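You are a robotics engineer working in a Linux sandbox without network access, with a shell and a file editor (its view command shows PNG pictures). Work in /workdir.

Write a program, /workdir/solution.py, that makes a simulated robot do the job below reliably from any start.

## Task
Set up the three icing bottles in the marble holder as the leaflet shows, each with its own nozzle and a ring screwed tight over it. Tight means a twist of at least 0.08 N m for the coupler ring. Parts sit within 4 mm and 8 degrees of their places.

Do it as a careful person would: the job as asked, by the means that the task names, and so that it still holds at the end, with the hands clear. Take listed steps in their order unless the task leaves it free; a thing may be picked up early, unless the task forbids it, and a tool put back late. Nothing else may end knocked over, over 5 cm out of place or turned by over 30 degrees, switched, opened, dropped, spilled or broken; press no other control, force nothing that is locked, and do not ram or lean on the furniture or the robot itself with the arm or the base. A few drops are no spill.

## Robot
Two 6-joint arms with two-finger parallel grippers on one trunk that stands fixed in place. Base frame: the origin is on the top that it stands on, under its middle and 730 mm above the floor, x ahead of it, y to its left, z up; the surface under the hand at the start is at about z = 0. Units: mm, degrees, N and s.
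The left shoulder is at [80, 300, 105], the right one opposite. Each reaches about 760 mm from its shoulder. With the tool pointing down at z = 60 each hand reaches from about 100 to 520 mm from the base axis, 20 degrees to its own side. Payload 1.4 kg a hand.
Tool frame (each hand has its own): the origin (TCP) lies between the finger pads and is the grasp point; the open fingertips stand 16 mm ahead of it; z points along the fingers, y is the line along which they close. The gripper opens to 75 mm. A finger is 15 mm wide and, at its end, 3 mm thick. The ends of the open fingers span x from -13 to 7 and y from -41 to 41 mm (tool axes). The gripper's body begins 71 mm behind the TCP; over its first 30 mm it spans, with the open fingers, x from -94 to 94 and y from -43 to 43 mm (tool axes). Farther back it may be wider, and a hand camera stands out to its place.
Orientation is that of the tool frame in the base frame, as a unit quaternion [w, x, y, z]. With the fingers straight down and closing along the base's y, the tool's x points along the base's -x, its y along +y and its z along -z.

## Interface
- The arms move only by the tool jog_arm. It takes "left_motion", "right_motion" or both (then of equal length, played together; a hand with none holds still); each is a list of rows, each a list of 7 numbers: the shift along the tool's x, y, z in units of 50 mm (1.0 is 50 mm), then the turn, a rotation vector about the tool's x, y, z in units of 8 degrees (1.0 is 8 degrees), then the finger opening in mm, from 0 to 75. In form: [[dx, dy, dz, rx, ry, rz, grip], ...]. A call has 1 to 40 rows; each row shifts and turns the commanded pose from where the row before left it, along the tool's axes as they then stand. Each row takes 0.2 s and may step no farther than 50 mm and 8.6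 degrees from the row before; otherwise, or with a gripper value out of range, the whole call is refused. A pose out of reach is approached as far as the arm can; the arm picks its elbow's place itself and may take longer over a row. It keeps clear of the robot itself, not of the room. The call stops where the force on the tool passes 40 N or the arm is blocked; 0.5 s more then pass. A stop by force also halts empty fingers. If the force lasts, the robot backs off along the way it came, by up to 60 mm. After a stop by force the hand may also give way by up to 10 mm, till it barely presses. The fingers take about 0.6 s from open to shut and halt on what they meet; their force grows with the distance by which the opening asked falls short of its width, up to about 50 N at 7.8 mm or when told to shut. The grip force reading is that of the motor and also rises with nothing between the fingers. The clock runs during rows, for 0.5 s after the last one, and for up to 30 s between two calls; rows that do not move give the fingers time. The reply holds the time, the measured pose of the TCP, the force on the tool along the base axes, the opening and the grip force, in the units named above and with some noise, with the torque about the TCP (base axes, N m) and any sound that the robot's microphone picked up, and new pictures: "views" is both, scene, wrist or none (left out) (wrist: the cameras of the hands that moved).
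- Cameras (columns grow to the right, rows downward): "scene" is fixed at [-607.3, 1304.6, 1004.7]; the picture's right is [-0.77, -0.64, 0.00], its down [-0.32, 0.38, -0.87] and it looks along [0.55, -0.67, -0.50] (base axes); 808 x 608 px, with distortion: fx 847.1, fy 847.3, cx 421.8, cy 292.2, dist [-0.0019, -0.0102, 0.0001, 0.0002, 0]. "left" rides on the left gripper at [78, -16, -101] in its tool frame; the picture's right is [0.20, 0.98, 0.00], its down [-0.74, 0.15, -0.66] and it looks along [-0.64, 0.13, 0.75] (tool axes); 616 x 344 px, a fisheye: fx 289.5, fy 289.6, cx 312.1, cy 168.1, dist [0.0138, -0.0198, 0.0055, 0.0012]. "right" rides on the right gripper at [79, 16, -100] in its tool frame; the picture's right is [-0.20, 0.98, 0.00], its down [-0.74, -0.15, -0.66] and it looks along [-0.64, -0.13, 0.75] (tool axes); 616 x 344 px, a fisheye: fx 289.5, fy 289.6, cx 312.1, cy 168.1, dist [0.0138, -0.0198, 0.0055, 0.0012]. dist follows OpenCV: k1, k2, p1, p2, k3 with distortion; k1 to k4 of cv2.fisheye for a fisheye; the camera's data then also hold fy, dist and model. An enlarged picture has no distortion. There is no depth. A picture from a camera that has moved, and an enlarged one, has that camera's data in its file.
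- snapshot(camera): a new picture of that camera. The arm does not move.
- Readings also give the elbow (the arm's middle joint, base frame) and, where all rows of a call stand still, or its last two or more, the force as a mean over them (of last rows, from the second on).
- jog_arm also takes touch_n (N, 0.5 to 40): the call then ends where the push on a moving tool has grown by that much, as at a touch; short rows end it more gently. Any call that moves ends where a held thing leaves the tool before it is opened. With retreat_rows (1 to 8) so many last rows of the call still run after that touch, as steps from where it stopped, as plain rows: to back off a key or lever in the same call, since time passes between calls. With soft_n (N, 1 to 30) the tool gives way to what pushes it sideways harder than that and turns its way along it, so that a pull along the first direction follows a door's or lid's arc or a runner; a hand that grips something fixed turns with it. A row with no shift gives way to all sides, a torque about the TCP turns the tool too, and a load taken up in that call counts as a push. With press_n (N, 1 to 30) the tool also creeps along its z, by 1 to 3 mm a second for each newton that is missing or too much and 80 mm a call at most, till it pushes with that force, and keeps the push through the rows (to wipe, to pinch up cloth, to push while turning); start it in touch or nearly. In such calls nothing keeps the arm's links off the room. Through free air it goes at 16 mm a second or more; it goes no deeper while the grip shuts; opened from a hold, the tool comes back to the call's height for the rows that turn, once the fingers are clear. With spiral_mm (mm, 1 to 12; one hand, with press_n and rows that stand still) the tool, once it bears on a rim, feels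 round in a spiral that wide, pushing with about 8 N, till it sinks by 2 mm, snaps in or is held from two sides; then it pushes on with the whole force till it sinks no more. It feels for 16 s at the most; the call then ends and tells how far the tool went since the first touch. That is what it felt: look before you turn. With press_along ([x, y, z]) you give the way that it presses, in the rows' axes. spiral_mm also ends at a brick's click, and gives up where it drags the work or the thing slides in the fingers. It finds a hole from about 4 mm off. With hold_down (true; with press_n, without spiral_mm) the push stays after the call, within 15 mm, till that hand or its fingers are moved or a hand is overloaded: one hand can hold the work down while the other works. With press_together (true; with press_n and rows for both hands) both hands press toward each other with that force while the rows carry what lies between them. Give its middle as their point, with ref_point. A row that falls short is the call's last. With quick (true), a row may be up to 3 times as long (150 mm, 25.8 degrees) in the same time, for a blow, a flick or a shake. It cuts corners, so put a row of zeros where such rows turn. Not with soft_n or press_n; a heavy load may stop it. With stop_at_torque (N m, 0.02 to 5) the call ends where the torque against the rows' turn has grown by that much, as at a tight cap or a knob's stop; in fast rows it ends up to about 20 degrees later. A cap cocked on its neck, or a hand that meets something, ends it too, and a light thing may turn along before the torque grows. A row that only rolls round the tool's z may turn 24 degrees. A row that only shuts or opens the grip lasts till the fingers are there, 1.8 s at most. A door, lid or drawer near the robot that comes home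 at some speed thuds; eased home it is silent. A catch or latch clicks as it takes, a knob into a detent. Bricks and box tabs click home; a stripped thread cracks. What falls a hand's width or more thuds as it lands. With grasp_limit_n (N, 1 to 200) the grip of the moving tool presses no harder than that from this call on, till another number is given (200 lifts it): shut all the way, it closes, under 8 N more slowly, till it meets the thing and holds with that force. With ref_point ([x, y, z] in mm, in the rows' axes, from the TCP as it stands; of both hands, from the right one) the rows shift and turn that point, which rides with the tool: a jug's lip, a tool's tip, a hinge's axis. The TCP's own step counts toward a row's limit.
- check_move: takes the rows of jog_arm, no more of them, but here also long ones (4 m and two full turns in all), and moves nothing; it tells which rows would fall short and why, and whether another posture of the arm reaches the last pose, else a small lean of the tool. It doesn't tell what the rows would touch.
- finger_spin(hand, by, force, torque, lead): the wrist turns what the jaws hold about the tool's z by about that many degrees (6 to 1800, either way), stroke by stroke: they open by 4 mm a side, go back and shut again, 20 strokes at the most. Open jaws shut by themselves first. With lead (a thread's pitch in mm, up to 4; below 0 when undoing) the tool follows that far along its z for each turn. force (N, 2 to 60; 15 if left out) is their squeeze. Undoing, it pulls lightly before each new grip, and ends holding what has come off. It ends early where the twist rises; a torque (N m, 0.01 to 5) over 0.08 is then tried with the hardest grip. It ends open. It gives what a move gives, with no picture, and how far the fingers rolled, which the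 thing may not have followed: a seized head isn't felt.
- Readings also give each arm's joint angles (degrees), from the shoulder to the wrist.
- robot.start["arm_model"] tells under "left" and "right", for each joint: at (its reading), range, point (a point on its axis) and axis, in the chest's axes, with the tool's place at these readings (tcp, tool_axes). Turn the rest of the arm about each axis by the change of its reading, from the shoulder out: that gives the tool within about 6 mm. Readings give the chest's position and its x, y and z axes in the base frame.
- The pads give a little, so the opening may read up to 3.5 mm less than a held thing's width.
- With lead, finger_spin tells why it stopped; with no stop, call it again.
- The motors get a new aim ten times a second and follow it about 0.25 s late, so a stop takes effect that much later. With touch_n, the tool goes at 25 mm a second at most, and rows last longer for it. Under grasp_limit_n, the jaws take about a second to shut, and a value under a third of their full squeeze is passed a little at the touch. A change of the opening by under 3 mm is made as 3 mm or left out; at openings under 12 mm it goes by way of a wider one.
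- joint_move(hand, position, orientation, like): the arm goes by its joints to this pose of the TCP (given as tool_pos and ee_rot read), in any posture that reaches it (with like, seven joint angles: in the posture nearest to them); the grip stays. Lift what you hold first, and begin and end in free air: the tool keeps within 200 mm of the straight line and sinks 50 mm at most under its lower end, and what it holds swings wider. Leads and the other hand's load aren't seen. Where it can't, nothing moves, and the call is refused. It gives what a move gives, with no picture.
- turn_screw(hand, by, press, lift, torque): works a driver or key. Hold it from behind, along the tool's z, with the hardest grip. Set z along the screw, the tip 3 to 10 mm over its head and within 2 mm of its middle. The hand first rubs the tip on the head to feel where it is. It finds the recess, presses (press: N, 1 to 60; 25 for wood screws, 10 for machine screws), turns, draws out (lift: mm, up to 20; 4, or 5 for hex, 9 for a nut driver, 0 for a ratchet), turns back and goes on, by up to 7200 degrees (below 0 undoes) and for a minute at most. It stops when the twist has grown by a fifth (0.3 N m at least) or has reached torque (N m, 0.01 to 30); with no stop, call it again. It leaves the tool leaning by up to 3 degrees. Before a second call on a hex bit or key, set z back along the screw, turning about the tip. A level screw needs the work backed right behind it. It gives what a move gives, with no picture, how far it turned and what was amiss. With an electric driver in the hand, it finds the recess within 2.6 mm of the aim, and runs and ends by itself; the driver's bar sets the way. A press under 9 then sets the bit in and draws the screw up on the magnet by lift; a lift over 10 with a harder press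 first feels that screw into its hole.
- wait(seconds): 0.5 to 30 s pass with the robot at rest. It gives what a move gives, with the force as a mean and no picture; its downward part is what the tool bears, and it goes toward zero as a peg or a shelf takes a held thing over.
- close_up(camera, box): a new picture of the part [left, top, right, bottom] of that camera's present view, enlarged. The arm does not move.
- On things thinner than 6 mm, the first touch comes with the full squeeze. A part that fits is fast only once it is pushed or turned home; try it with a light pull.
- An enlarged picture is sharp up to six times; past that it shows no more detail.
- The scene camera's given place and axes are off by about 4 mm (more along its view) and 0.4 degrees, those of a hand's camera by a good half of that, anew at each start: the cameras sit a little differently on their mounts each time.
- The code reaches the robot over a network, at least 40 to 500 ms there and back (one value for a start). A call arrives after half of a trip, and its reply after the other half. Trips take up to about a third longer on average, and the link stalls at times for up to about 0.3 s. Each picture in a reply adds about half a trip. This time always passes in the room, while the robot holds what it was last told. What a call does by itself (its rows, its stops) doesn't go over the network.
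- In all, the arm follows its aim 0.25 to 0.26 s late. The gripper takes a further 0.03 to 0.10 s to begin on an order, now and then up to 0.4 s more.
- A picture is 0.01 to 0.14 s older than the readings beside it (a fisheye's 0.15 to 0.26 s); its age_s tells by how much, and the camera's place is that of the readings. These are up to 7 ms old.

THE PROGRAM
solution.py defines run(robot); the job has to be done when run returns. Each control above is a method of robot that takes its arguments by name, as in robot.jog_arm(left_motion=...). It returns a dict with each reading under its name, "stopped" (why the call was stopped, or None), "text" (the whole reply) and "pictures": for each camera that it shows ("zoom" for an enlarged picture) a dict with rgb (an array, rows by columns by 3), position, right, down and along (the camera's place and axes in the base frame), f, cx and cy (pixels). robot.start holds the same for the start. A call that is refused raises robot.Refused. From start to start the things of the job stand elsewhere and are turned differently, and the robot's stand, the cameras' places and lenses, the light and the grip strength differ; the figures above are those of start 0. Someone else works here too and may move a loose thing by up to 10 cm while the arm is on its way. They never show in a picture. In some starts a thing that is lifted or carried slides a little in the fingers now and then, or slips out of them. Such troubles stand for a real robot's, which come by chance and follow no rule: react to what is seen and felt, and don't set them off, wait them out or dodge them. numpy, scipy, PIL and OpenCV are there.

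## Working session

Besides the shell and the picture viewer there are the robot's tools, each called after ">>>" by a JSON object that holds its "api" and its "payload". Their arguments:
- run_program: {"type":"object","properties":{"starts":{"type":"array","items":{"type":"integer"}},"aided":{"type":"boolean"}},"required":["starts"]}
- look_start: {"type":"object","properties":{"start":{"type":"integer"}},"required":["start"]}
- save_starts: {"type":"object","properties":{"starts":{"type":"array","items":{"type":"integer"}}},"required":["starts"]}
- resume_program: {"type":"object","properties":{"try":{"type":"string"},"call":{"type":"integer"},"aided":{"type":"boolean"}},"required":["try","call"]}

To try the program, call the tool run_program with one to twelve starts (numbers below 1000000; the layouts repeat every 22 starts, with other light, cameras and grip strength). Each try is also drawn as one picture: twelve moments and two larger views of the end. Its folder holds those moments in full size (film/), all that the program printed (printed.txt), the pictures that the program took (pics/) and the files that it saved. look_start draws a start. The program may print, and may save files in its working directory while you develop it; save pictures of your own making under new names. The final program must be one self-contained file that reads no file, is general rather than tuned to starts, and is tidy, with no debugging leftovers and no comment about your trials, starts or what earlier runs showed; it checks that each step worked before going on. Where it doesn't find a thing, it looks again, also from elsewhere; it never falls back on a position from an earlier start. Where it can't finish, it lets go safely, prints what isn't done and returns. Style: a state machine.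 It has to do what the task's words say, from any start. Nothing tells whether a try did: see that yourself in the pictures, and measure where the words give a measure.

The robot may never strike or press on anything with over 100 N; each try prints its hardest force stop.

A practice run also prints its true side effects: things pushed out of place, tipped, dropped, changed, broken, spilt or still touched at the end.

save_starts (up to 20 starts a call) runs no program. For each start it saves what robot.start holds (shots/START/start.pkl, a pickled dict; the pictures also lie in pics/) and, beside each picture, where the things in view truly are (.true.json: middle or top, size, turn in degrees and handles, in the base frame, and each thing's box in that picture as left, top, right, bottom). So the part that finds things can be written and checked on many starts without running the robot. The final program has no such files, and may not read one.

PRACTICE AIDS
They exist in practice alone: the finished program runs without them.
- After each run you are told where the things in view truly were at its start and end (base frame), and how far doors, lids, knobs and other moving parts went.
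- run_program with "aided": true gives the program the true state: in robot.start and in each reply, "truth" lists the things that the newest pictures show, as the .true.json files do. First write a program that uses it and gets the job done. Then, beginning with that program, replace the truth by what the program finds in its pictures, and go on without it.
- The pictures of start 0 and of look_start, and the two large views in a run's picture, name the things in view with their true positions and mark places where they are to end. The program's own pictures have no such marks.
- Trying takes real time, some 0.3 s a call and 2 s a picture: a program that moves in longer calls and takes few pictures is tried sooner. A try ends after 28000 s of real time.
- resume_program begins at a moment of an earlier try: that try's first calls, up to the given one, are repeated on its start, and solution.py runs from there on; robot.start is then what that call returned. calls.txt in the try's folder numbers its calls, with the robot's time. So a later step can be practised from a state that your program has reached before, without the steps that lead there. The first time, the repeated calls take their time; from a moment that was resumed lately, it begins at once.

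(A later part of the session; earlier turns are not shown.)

View /workdir/out/m0.png

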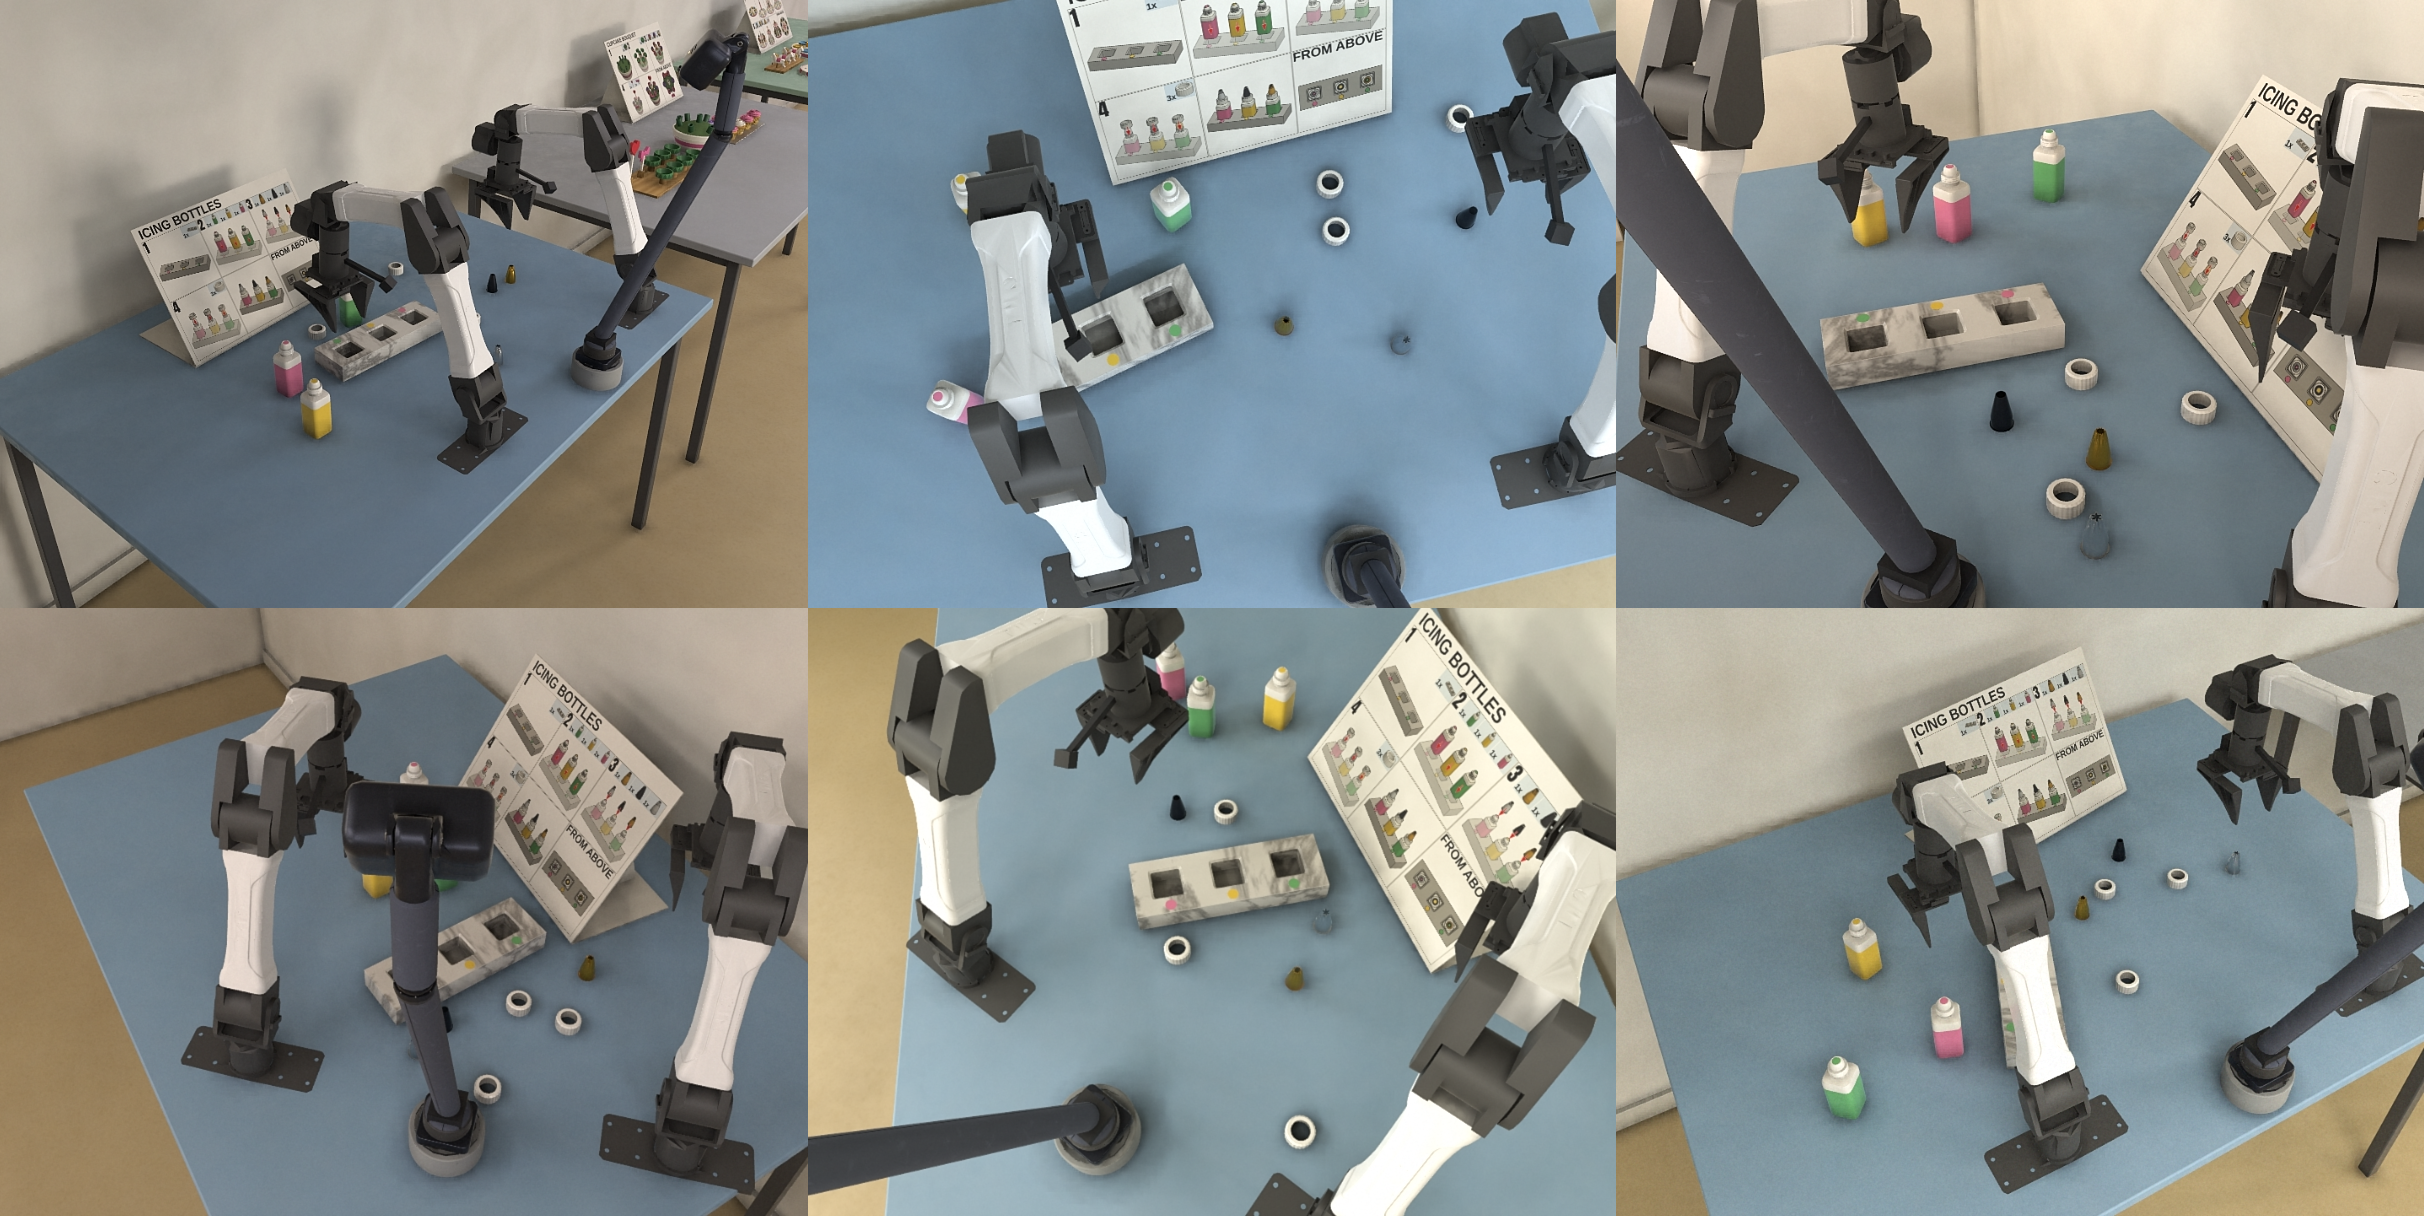

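View /workdir/out/m1.png

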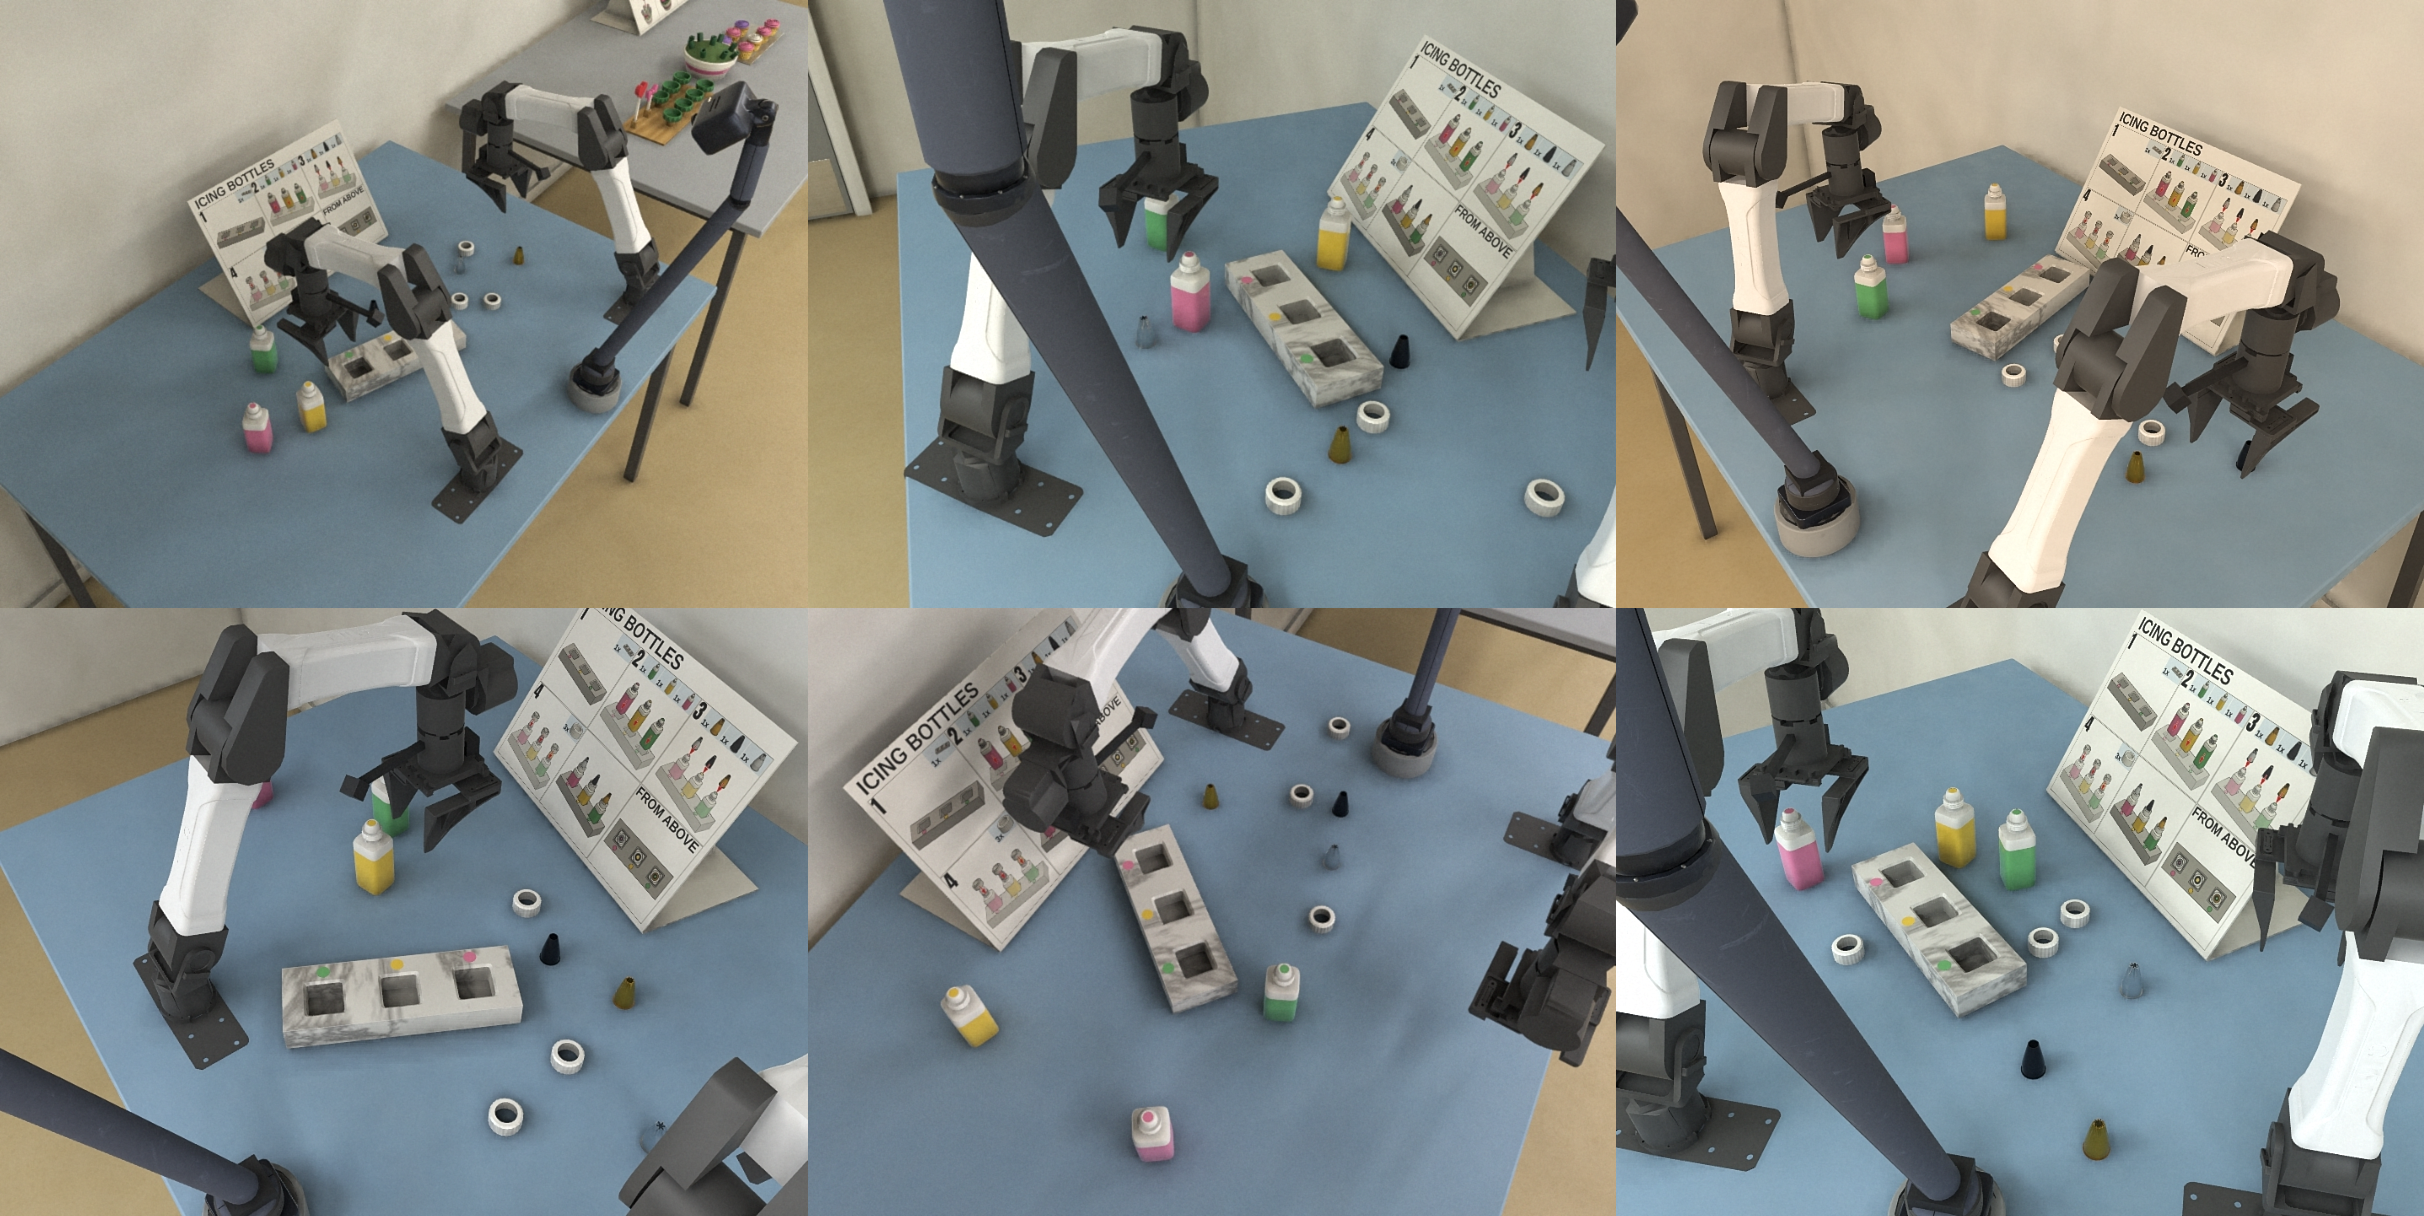

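View /workdir/out/m2.png

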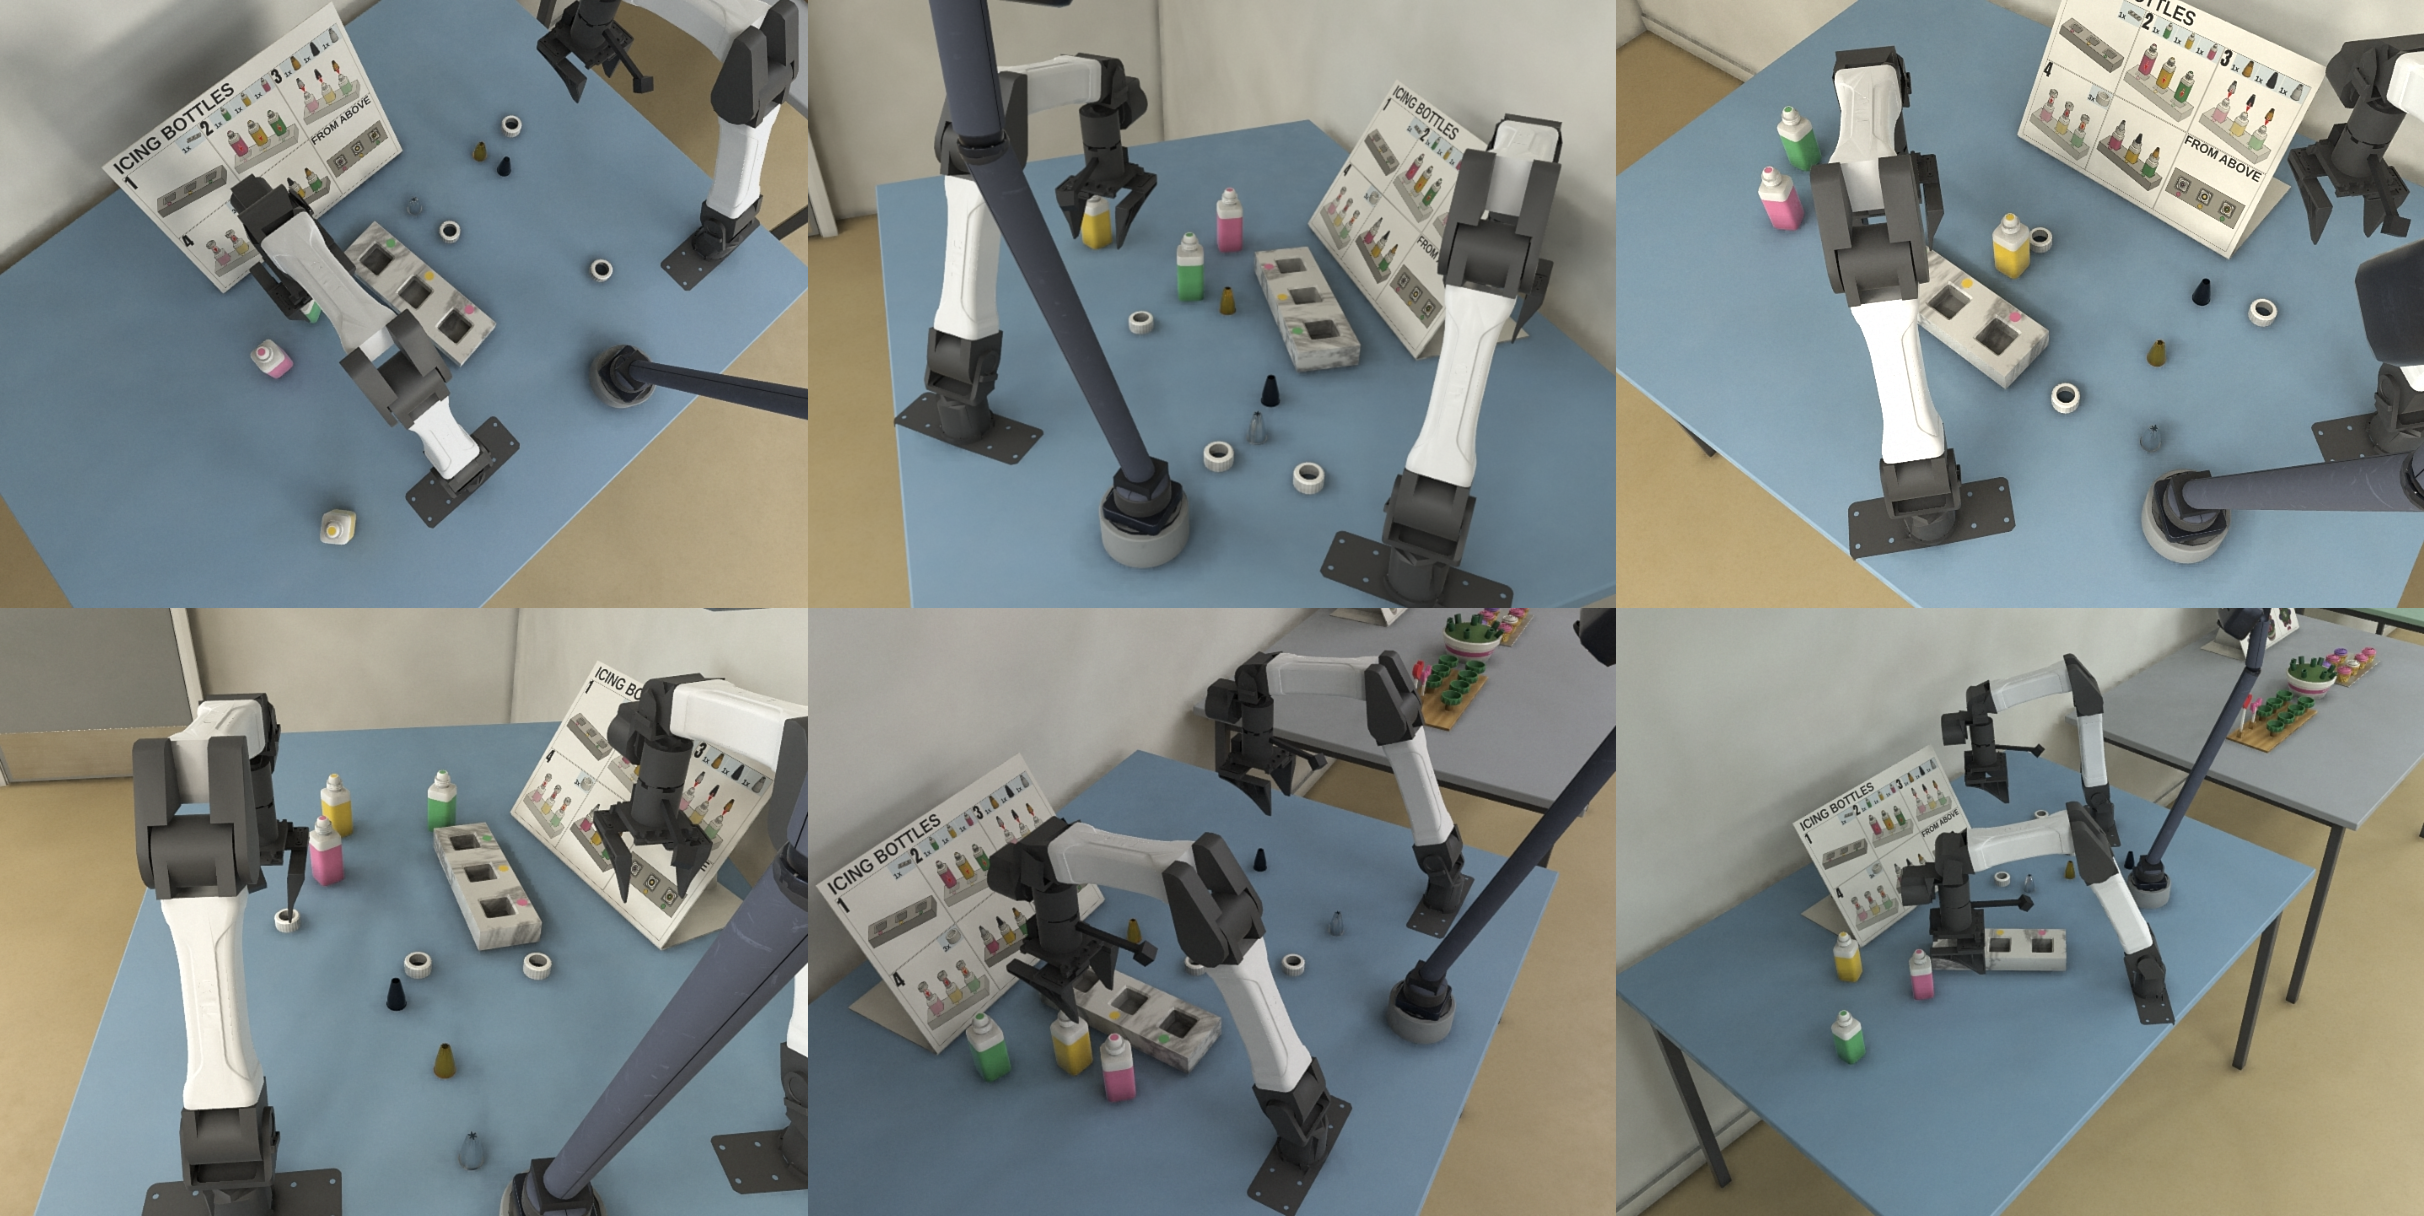

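View /workdir/out/m3.png

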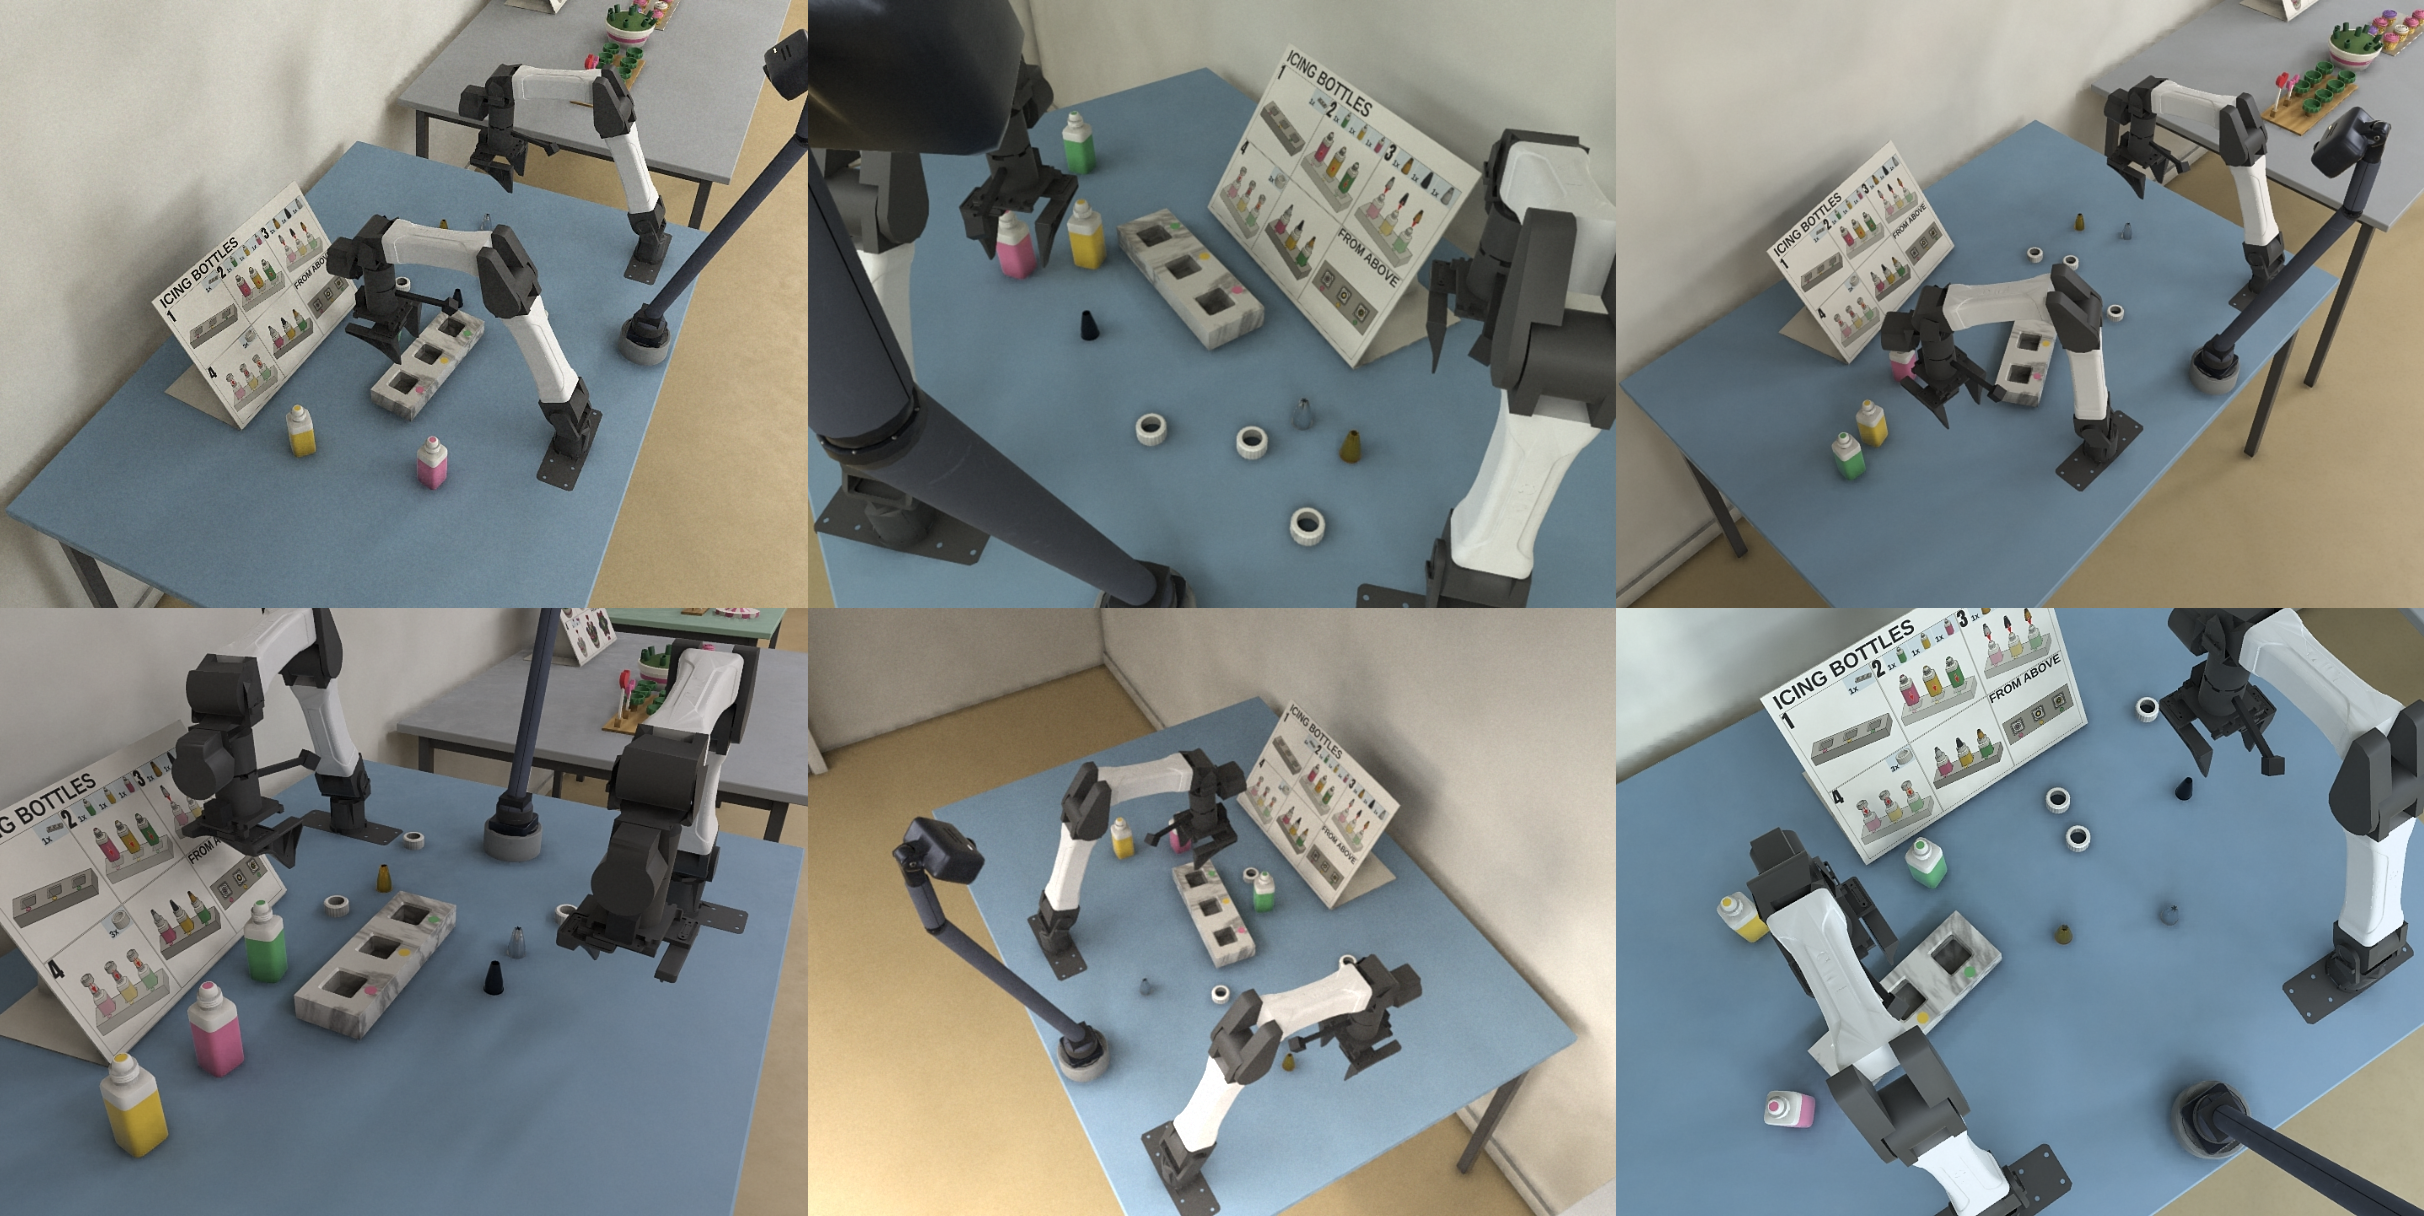

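```bash
cd /workdir; cat > solution.py <<'EOF'
import numpy as np, pickle
from PIL import Image
def run(robot):
    s=robot.start
    print([k for k in s.keys()])
    print([m for m in dir(robot) if not m.startswith('_')])
    T=s['truth']
    print(T)
    things=T if isinstance(T,list) else T['things']
    p=s['pictures']['scene']
    out={}
    for i,t in enumerate(things):
        d=np.array(t['centre'])-p['position']
        z=d@p['along']; u=p['cx']+p['f']*(d@p['right'])/z; v=p['cy']+p['f']*(d@p['down'])/z
        r=max(t['size'])*0.62*p['f']/z
        r=max(r,25)
        box=[int(max(0,u-r)),int(max(0,v-r)),int(min(807,u+r)),int(min(607,v+r))]
        try:
            rep=robot.close_up(camera='scene',box=box)
            z=rep['pictures']['zoom']
            print(t['name'],box,{k:(v if k!='rgb' else v.shape) for k,v in z.items()})
            out[(i,t['name'])]=(t,z)
        except Exception as e: print('ERR',e)
    print(rep['text'])
    pickle.dump(out,open('zooms.pkl','wb'))
EOF
```

```text
(no output)
```

>>> {"api": "run_program", "payload": {"starts": [21,7], "aided": true}}

```text
start 21: the program ran to its end; ended at 5 s after 11 calls; force stops 0; side effects: none; picture: runs/003_start21/film.png
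truly, at the start (base frame, mm): marble bottle holder middle [412.0, -24.0, 19.0], turned -179.0 degrees; pink icing bottle middle [657.0, -99.0, 56.0], turned -100.0 degrees; silver star nozzle middle [293.0, 124.0, 21.0], turned 156.0 degrees; yellow icing bottle middle [783.0, -98.0, 56.0], turned 81.0 degrees; black round nozzle middle [382.0, 127.0, 21.0], turned 22.0 degrees; green icing bottle middle [492.0, -155.0, 56.0], turned -78.0 degrees; gold fluted nozzle middle [224.0, -130.0, 21.0], turned -153.0 degrees; coupler ring middle [177.0, 159.0, 9.0], turned 108.0 degrees; coupler ring middle [316.0, -160.0, 9.0], turned 7.0 degrees; coupler ring middle [68.0, -159.0, 9.0], turned 169.0 degrees; leaflet middle [529.0, -326.0, 133.0], turned -172.0 degrees
truly, at the end (base frame, mm): marble bottle holder middle [412.0, -24.0, 19.0], turned -179.0 degrees; pink icing bottle middle [657.0, -99.0, 56.0], turned -100.0 degrees; silver star nozzle middle [293.0, 124.0, 21.0], turned 156.0 degrees; yellow icing bottle middle [783.0, -98.0, 56.0], turned 81.0 degrees; black round nozzle middle [382.0, 127.0, 21.0], turned 22.0 degrees; green icing bottle middle [492.0, -155.0, 56.0], turned -78.0 degrees; gold fluted nozzle middle [224.0, -130.0, 21.0], turned -153.0 degrees; coupler ring middle [177.0, 159.0, 9.0], turned 108.0 degrees; coupler ring middle [316.0, -160.0, 9.0], turned 7.0 degrees; coupler ring middle [68.0, -159.0, 9.0], turned 169.0 degrees; leaflet middle [529.0, -326.0, 133.0], turned -172.0 degrees
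547, -0.3957, -0.5233]), 'f': 9350.0, 'cx': -818.1, 'cy': -131.8, 'age_s': 0.057, 'rgb': (609, 808, 3)}
yellow icing bottle [73, 415, 211, 552] {'position': array([1146.8,  411.6,  626.8]), 'right': array([-0.4644,  0.8856,  0.    ]), 'down': array([ 0.4634,  0.243 , -0.8522]), 'along': array([-0.7547, -0.3957, -0.5233]), 'f': 3400.0, 'cx': 1646.4, 'cy': -544.5, 'age_s': 0.117, 'rgb': (609, 808, 3)}
black round nozzle [475, 337, 525, 387] {'position': array([1146.8,  411.6,  626.8]), 'right': array([-0.4644,  0.8856,  0.    ]), 'down': array([ 0.4634,  0.243 , -0.8522]), 'along': array([-0.7547, -0.3957, -0.5233]), 'f': 9350.0, 'cx': -549.5, 'cy': -546.5, 'age_s': 0.06, 'rgb': (609, 808, 3)}
green icing bottle [220, 274, 325, 378] {'position': array([1146.8,  411.6,  626.8]), 'right': array([-0.4644,  0.8856,  0.    ]), 'down': array([ 0.4634,  0.243 , -0.8522]), 'along': array([-0.7547, -0.3957, -0.5233]), 'f': 4489.2, 'cx': 1278.2, 'cy': 106.6, 'age_s': 0.11, 'rgb': (609, 808, 3)}
gold fluted nozzle [364, 240, 414, 290] {'position': array([1146.8,  411.6,  626.8]), 'right': array([-0.4644,  0.8856,  0.    ]), 'down': array([ 0.4634,  0.243 , -0.8522]), 'along': array([-0.7547, -0.3957, -0.5233]), 'f': 9350.0, 'cx': 803.7, 'cy': 635.9, 'age_s': 0.057, 'rgb': (609, 808, 3)}
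coupler ring [547, 277, 597, 327] {'position': array([1146.8,  411.6,  626.8]), 'right': array([-0.4644,  0.8856,  0.    ]), 'down': array([ 0.4634,  0.243 , -0.8522]), 'along': array([-0.7547, -0.3957, -0.5233]), 'f': 9350.0, 'cx': -1427.8, 'cy': 185.1, 'age_s': 0.06, 'rgb': (609, 808, 3)}
coupler ring [318, 268, 368, 318] {'position': array([1146.8,  411.6,  626.8]), 'right': array([-0.4644,  0.8856,  0.    ]), 'down': array([ 0.4634,  0.243 , -0.8522]), 'along': array([-0.7547, -0.3957, -0.5233]), 'f': 9334.2, 'cx': 1363.4, 'cy': 294.7, 'age_s': 0.116, 'rgb': (609, 808, 3)}
coupler ring [394, 204, 444, 254] {'position': array([1146.8,  411.6,  626.8]), 'right': array([-0.4644,  0.8856,  0.    ]), 'down': array([ 0.4634,  0.243 , -0.8522]), 'along': array([-0.7547, -0.3957, -0.5233]), 'f': 9350.0, 'cx': 438.4, 'cy': 1075.3, 'age_s': 0.079, 'rgb': (609, 808, 3)}
leaflet [0, 62, 341, 454] {'position': array([1146.8,  411.6,  626.8]), 'right': array([-0.4644,  0.8856,  0.    ]), 'down': array([ 0.4634,  0.243 , -0.8522]), 'along': array([-0.7547, -0.3957, -0.5233]), 'f': 1188.8, 'cx': 659.4, 'cy': 357.7, 'age_s': 0.079, 'rgb': (609, 808, 3)}
1.55 times; it has an f, cx and cy of its own

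start 7: the program ran to its end; ended at 8 s after 11 calls; force stops 0; side effects: none; picture: runs/003_start7/film.png
truly, at the start (base frame, mm): marble bottle holder middle [441.0, 92.0, 19.0], turned -132.0 degrees; pink icing bottle middle [402.0, 232.0, 56.0], turned -5.0 degrees; silver star nozzle middle [336.0, 267.0, 21.0], turned -11.0 degrees; yellow icing bottle middle [622.0, 105.0, 56.0], turned -83.0 degrees; black round nozzle middle [442.0, -51.0, 21.0], turned -56.0 degrees; green icing bottle middle [559.0, 363.0, 56.0], turned 83.0 degrees; gold fluted nozzle middle [259.0, -31.0, 21.0], turned 136.0 degrees; coupler ring middle [324.0, -50.0, 9.0], turned 150.0 degrees; coupler ring middle [288.0, -248.0, 9.0], turned -153.0 degrees; coupler ring middle [172.0, 3.0, 9.0], turned 3.0 degrees; leaflet middle [731.0, -33.0, 133.0], turned -136.0 degrees
truly, at the end (base frame, mm): marble bottle holder middle [441.0, 92.0, 19.0], turned -132.0 degrees; pink icing bottle middle [402.0, 232.0, 56.0], turned -5.0 degrees; silver star nozzle middle [336.0, 267.0, 21.0], turned -11.0 degrees; yellow icing bottle middle [622.0, 105.0, 56.0], turned -83.0 degrees; black round nozzle middle [442.0, -51.0, 21.0], turned -56.0 degrees; green icing bottle middle [559.0, 363.0, 56.0], turned 83.0 degrees; gold fluted nozzle middle [259.0, -31.0, 21.0], turned 136.0 degrees; coupler ring middle [324.0, -50.0, 9.0], turned 150.0 degrees; coupler ring middle [288.0, -248.0, 9.0], turned -153.0 degrees; coupler ring middle [172.0, 3.0, 9.0], turned 3.0 degrees; leaflet middle [731.0, -33.0, 133.0], turned -136.0 degrees
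 -0.5936]), 'f': 9451.3, 'cx': 1450.5, 'cy': -156.5, 'age_s': 0.068, 'rgb': (609, 808, 3)}
yellow icing bottle [478, 185, 570, 278] {'position': array([-340.5, -172.8,  674.1]), 'right': array([ 0.4217, -0.9067,  0.    ]), 'down': array([-0.5382, -0.2503, -0.8048]), 'along': array([ 0.7297,  0.3394, -0.5936]), 'f': 5077.3, 'cx': -265.6, 'cy': 702.0, 'age_s': 0.092, 'rgb': (609, 808, 3)}
black round nozzle [566, 324, 616, 374] {'position': array([-340.5, -172.8,  674.1]), 'right': array([ 0.4217, -0.9067,  0.    ]), 'down': array([-0.5382, -0.2503, -0.8048]), 'along': array([ 0.7297,  0.3394, -0.5936]), 'f': 9451.3, 'cx': -1659.9, 'cy': -388.1, 'age_s': 0.084, 'rgb': (609, 808, 3)}
green icing bottle [308, 169, 397, 259] {'position': array([-340.5, -172.8,  674.1]), 'right': array([ 0.4217, -0.9067,  0.    ]), 'down': array([-0.5382, -0.2503, -0.8048]), 'along': array([ 0.7297,  0.3394, -0.5936]), 'f': 5243.8, 'cx': 872.9, 'cy': 833.5, 'age_s': 0.062, 'rgb': (609, 808, 3)}
gold fluted nozzle [507, 415, 557, 465] {'position': array([-340.5, -172.8,  674.1]), 'right': array([ 0.4217, -0.9067,  0.    ]), 'down': array([-0.5382, -0.2503, -0.8048]), 'along': array([ 0.7297,  0.3394, -0.5936]), 'f': 9435.3, 'cx': -937.8, 'cy': -1494.9, 'age_s': 0.087, 'rgb': (609, 808, 3)}
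coupler ring [538, 390, 588, 440] {'position': array([-340.5, -172.8,  674.1]), 'right': array([ 0.4217, -0.9067,  0.    ]), 'down': array([-0.5382, -0.2503, -0.8048]), 'along': array([ 0.7297,  0.3394, -0.5936]), 'f': 9451.3, 'cx': -1318.2, 'cy': -1192.8, 'age_s': 0.065, 'rgb': (609, 808, 3)}
coupler ring [708, 469, 758, 519] {'position': array([-340.5, -172.8,  674.1]), 'right': array([ 0.4217, -0.9067,  0.    ]), 'down': array([-0.5382, -0.2503, -0.8048]), 'along': array([ 0.7297,  0.3394, -0.5936]), 'f': 9419.5, 'cx': -3381.1, 'cy': -2149.8, 'age_s': 0.093, 'rgb': (609, 808, 3)}
coupler ring [449, 468, 499, 518] {'position': array([-340.5, -172.8,  674.1]), 'right': array([ 0.4217, -0.9067,  0.    ]), 'down': array([-0.5382, -0.2503, -0.8048]), 'along': array([ 0.7297,  0.3394, -0.5936]), 'f': 9435.3, 'cx': -231.5, 'cy': -2140.0, 'age_s': 0.064, 'rgb': (609, 808, 3)}
leaflet [465, 0, 807, 348] {'position': array([-340.5, -172.8,  674.1]), 'right': array([ 0.4217, -0.9067,  0.    ]), 'down': array([-0.5382, -0.2503, -0.8048]), 'along': array([ 0.7297,  0.3394, -0.5936]), 'f': 1354.1, 'cx': 64.8, 'cy': 511.5, 'age_s': 0.065, 'rgb': (609, 808, 3)}
1.75 times; it has an f, cx and cy of its own
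```

```bash
cd /workdir; ls -R runs/003_start7 | head -60; head -c 2500 runs/003_start7/printed.txt; cat runs/003_start7/calls.txt | head -5
```

```text
runs/003_start7:
calls.txt
film
film.png
pics
printed.txt
solution.py
zooms.pkl

runs/003_start7/film:
00_0s.png
01_0s.png
02_0s.png
03_5s.png
04_5s.png
05_5s.png
06_5s.png
07_5s.png
08_5s.png
09_8s.png
10_8s.png
11_8s.png

runs/003_start7/pics:
000_left.json
000_left.png
000_right.json
000_right.png
000_scene.json
000_scene.png
001_zoom.json
001_zoom.png
002_zoom.json
002_zoom.png
003_zoom.json
003_zoom.png
004_zoom.json
004_zoom.png
005_zoom.json
005_zoom.png
006_zoom.json
006_zoom.png
007_zoom.json
007_zoom.png
008_zoom.json
008_zoom.png
010_zoom.json
010_zoom.png
011_zoom.json
011_zoom.png
012_zoom.json
012_zoom.png
['stopped', 'text', 'clock', 'left_tool_pos', 'left_ee_rot', 'left_ft_force', 'left_wrist_torque', 'left_finger_gap', 'left_gripper_force', 'left_joint angles', 'left_elbow', 'right_tool_pos', 'right_ee_rot', 'right_ft_force', 'right_wrist_torque', 'right_finger_gap', 'right_gripper_force', 'right_joint angles', 'right_elbow', 'chest position', 'chest axes', 'truth', 'pictures', 'arm_model']
['Refused', 'start']
[{'name': 'marble bottle holder', 'centre': [441.0, 92.0, 19.0], 'size': [280.0, 92.0, 38.0], 'yaw': -132.0, 'tilt': 0, 'foot_top_z': [0.0, 38.0]}, {'name': 'pink icing bottle', 'centre': [402.0, 232.0, 56.0], 'size': [42.0, 42.0, 112.0], 'yaw': -5.0, 'tilt': 0, 'foot_top_z': [0.0, 112.0]}, {'name': 'silver star nozzle', 'centre': [336.0, 267.0, 21.0], 'size': [26.0, 26.0, 42.0], 'yaw': -11.0, 'tilt': 0, 'foot_top_z': [0.0, 42.0]}, {'name': 'yellow icing bottle', 'centre': [622.0, 105.0, 56.0], 'size': [42.0, 42.0, 112.0], 'yaw': -83.0, 'tilt': 0, 'foot_top_z': [0.0, 112.0]}, {'name': 'black round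 nozzle', 'centre': [442.0, -51.0, 21.0], 'size': [26.0, 26.0, 42.0], 'yaw': -56.0, 'tilt': 0, 'foot_top_z': [0.0, 42.0]}, {'name': 'green icing bottle', 'centre': [559.0, 363.0, 56.0], 'size': [42.0, 42.0, 112.0], 'yaw': 83.0, 'tilt': 0, 'foot_top_z': [0.0, 112.0]}, {'name': 'gold fluted nozzle', 'centre': [259.0, -31.0, 21.0], 'size': [26.0, 26.0, 42.0], 'yaw': 136.0, 'tilt': 0, 'foot_top_z': [0.0, 42.0]}, {'name': 'coupler ring', 'centre': [324.0, -50.0, 9.0], 'size': [36.0, 36.0, 18.0], 'yaw': 150.0, 'tilt': 0, 'foot_top_z': [0.0, 18.0]}, {'name': 'coupler ring', 'centre': [288.0, -248.0, 9.0], 'size': [36.0, 36.0, 18.0], 'yaw': -153.0, 'tilt': 0, 'foot_top_z': [0.0, 18.0]}, {'name': 'coupler ring', 'centre': [172.0, 3.0, 9.0], 'size': [36.0, 36.0, 18.0], 'yaw': 3.0, 'tilt': 0, 'foot_top_z': [0.0, 18.0]}, {'name': 'leaflet', 'centre': [731.0, -33.0, 133.0], 'size': [420.0, 193.0, 265.0], 'yaw': -136.0, 'tilt': 0, 'foot_top_z': [0.0, 265.0]}]
marble bottle holder [359, 193, 616, 450] {'position': array([-340.5, -172.8,  674.1]), 'right': array([ 0.4217, -0.9067,  0.    ]), 'down': array([-0.5382, -0.2503, -0.8048]), 'along': array([ 0.7297,  0.3394, -0.5936]), 'f': 1836.9, 'cx': 248.1, 'cy': 235.1, 'age_s': 0.092, 'rgb': (609, 808, 3)}
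pink icing bottle [330, 238, 433, 341] {'position': array([-340.5, -172.8,  674.1]), 'right': array([ 0.4217, -0.9067,  0.    ]), 'down': array([-0.5382, -0.2503, -0.8048]), 'along': array([ 0.7297,  0.3394, -0.5936]), 'f1 0.3 s close_up
2 0.9 s close_up
3 1.6 s close_up
4 2.3 s close_up
5 3.0 s close_up
```

```bash
cd /workdir; python3 -c "
import pickle,numpy as np,cv2
from PIL import Image
a=pickle.load(open('runs/003_start7/zooms.pkl','rb')); b=pickle.load(open('runs/003_start21/zooms.pkl','rb'))
g=lambda d,i:[v for k,v in d.items() if k[0]==i][0][1]['rgb']
ims=[g(b,3),g(b,2),g(b,4),g(a,6),g(a,9),g(a,0)]
ims=[cv2.resize(x[:,100:709],(500,500),interpolation=cv2.INTER_AREA) for x in ims]
Image.fromarray(np.vstack([np.hstack(ims[:3]),np.hstack(ims[3:])])).save('out/parts.png')
Image.fromarray(g(a,10)).save('out/leaf.png')
"
```

```text
(no output)
```

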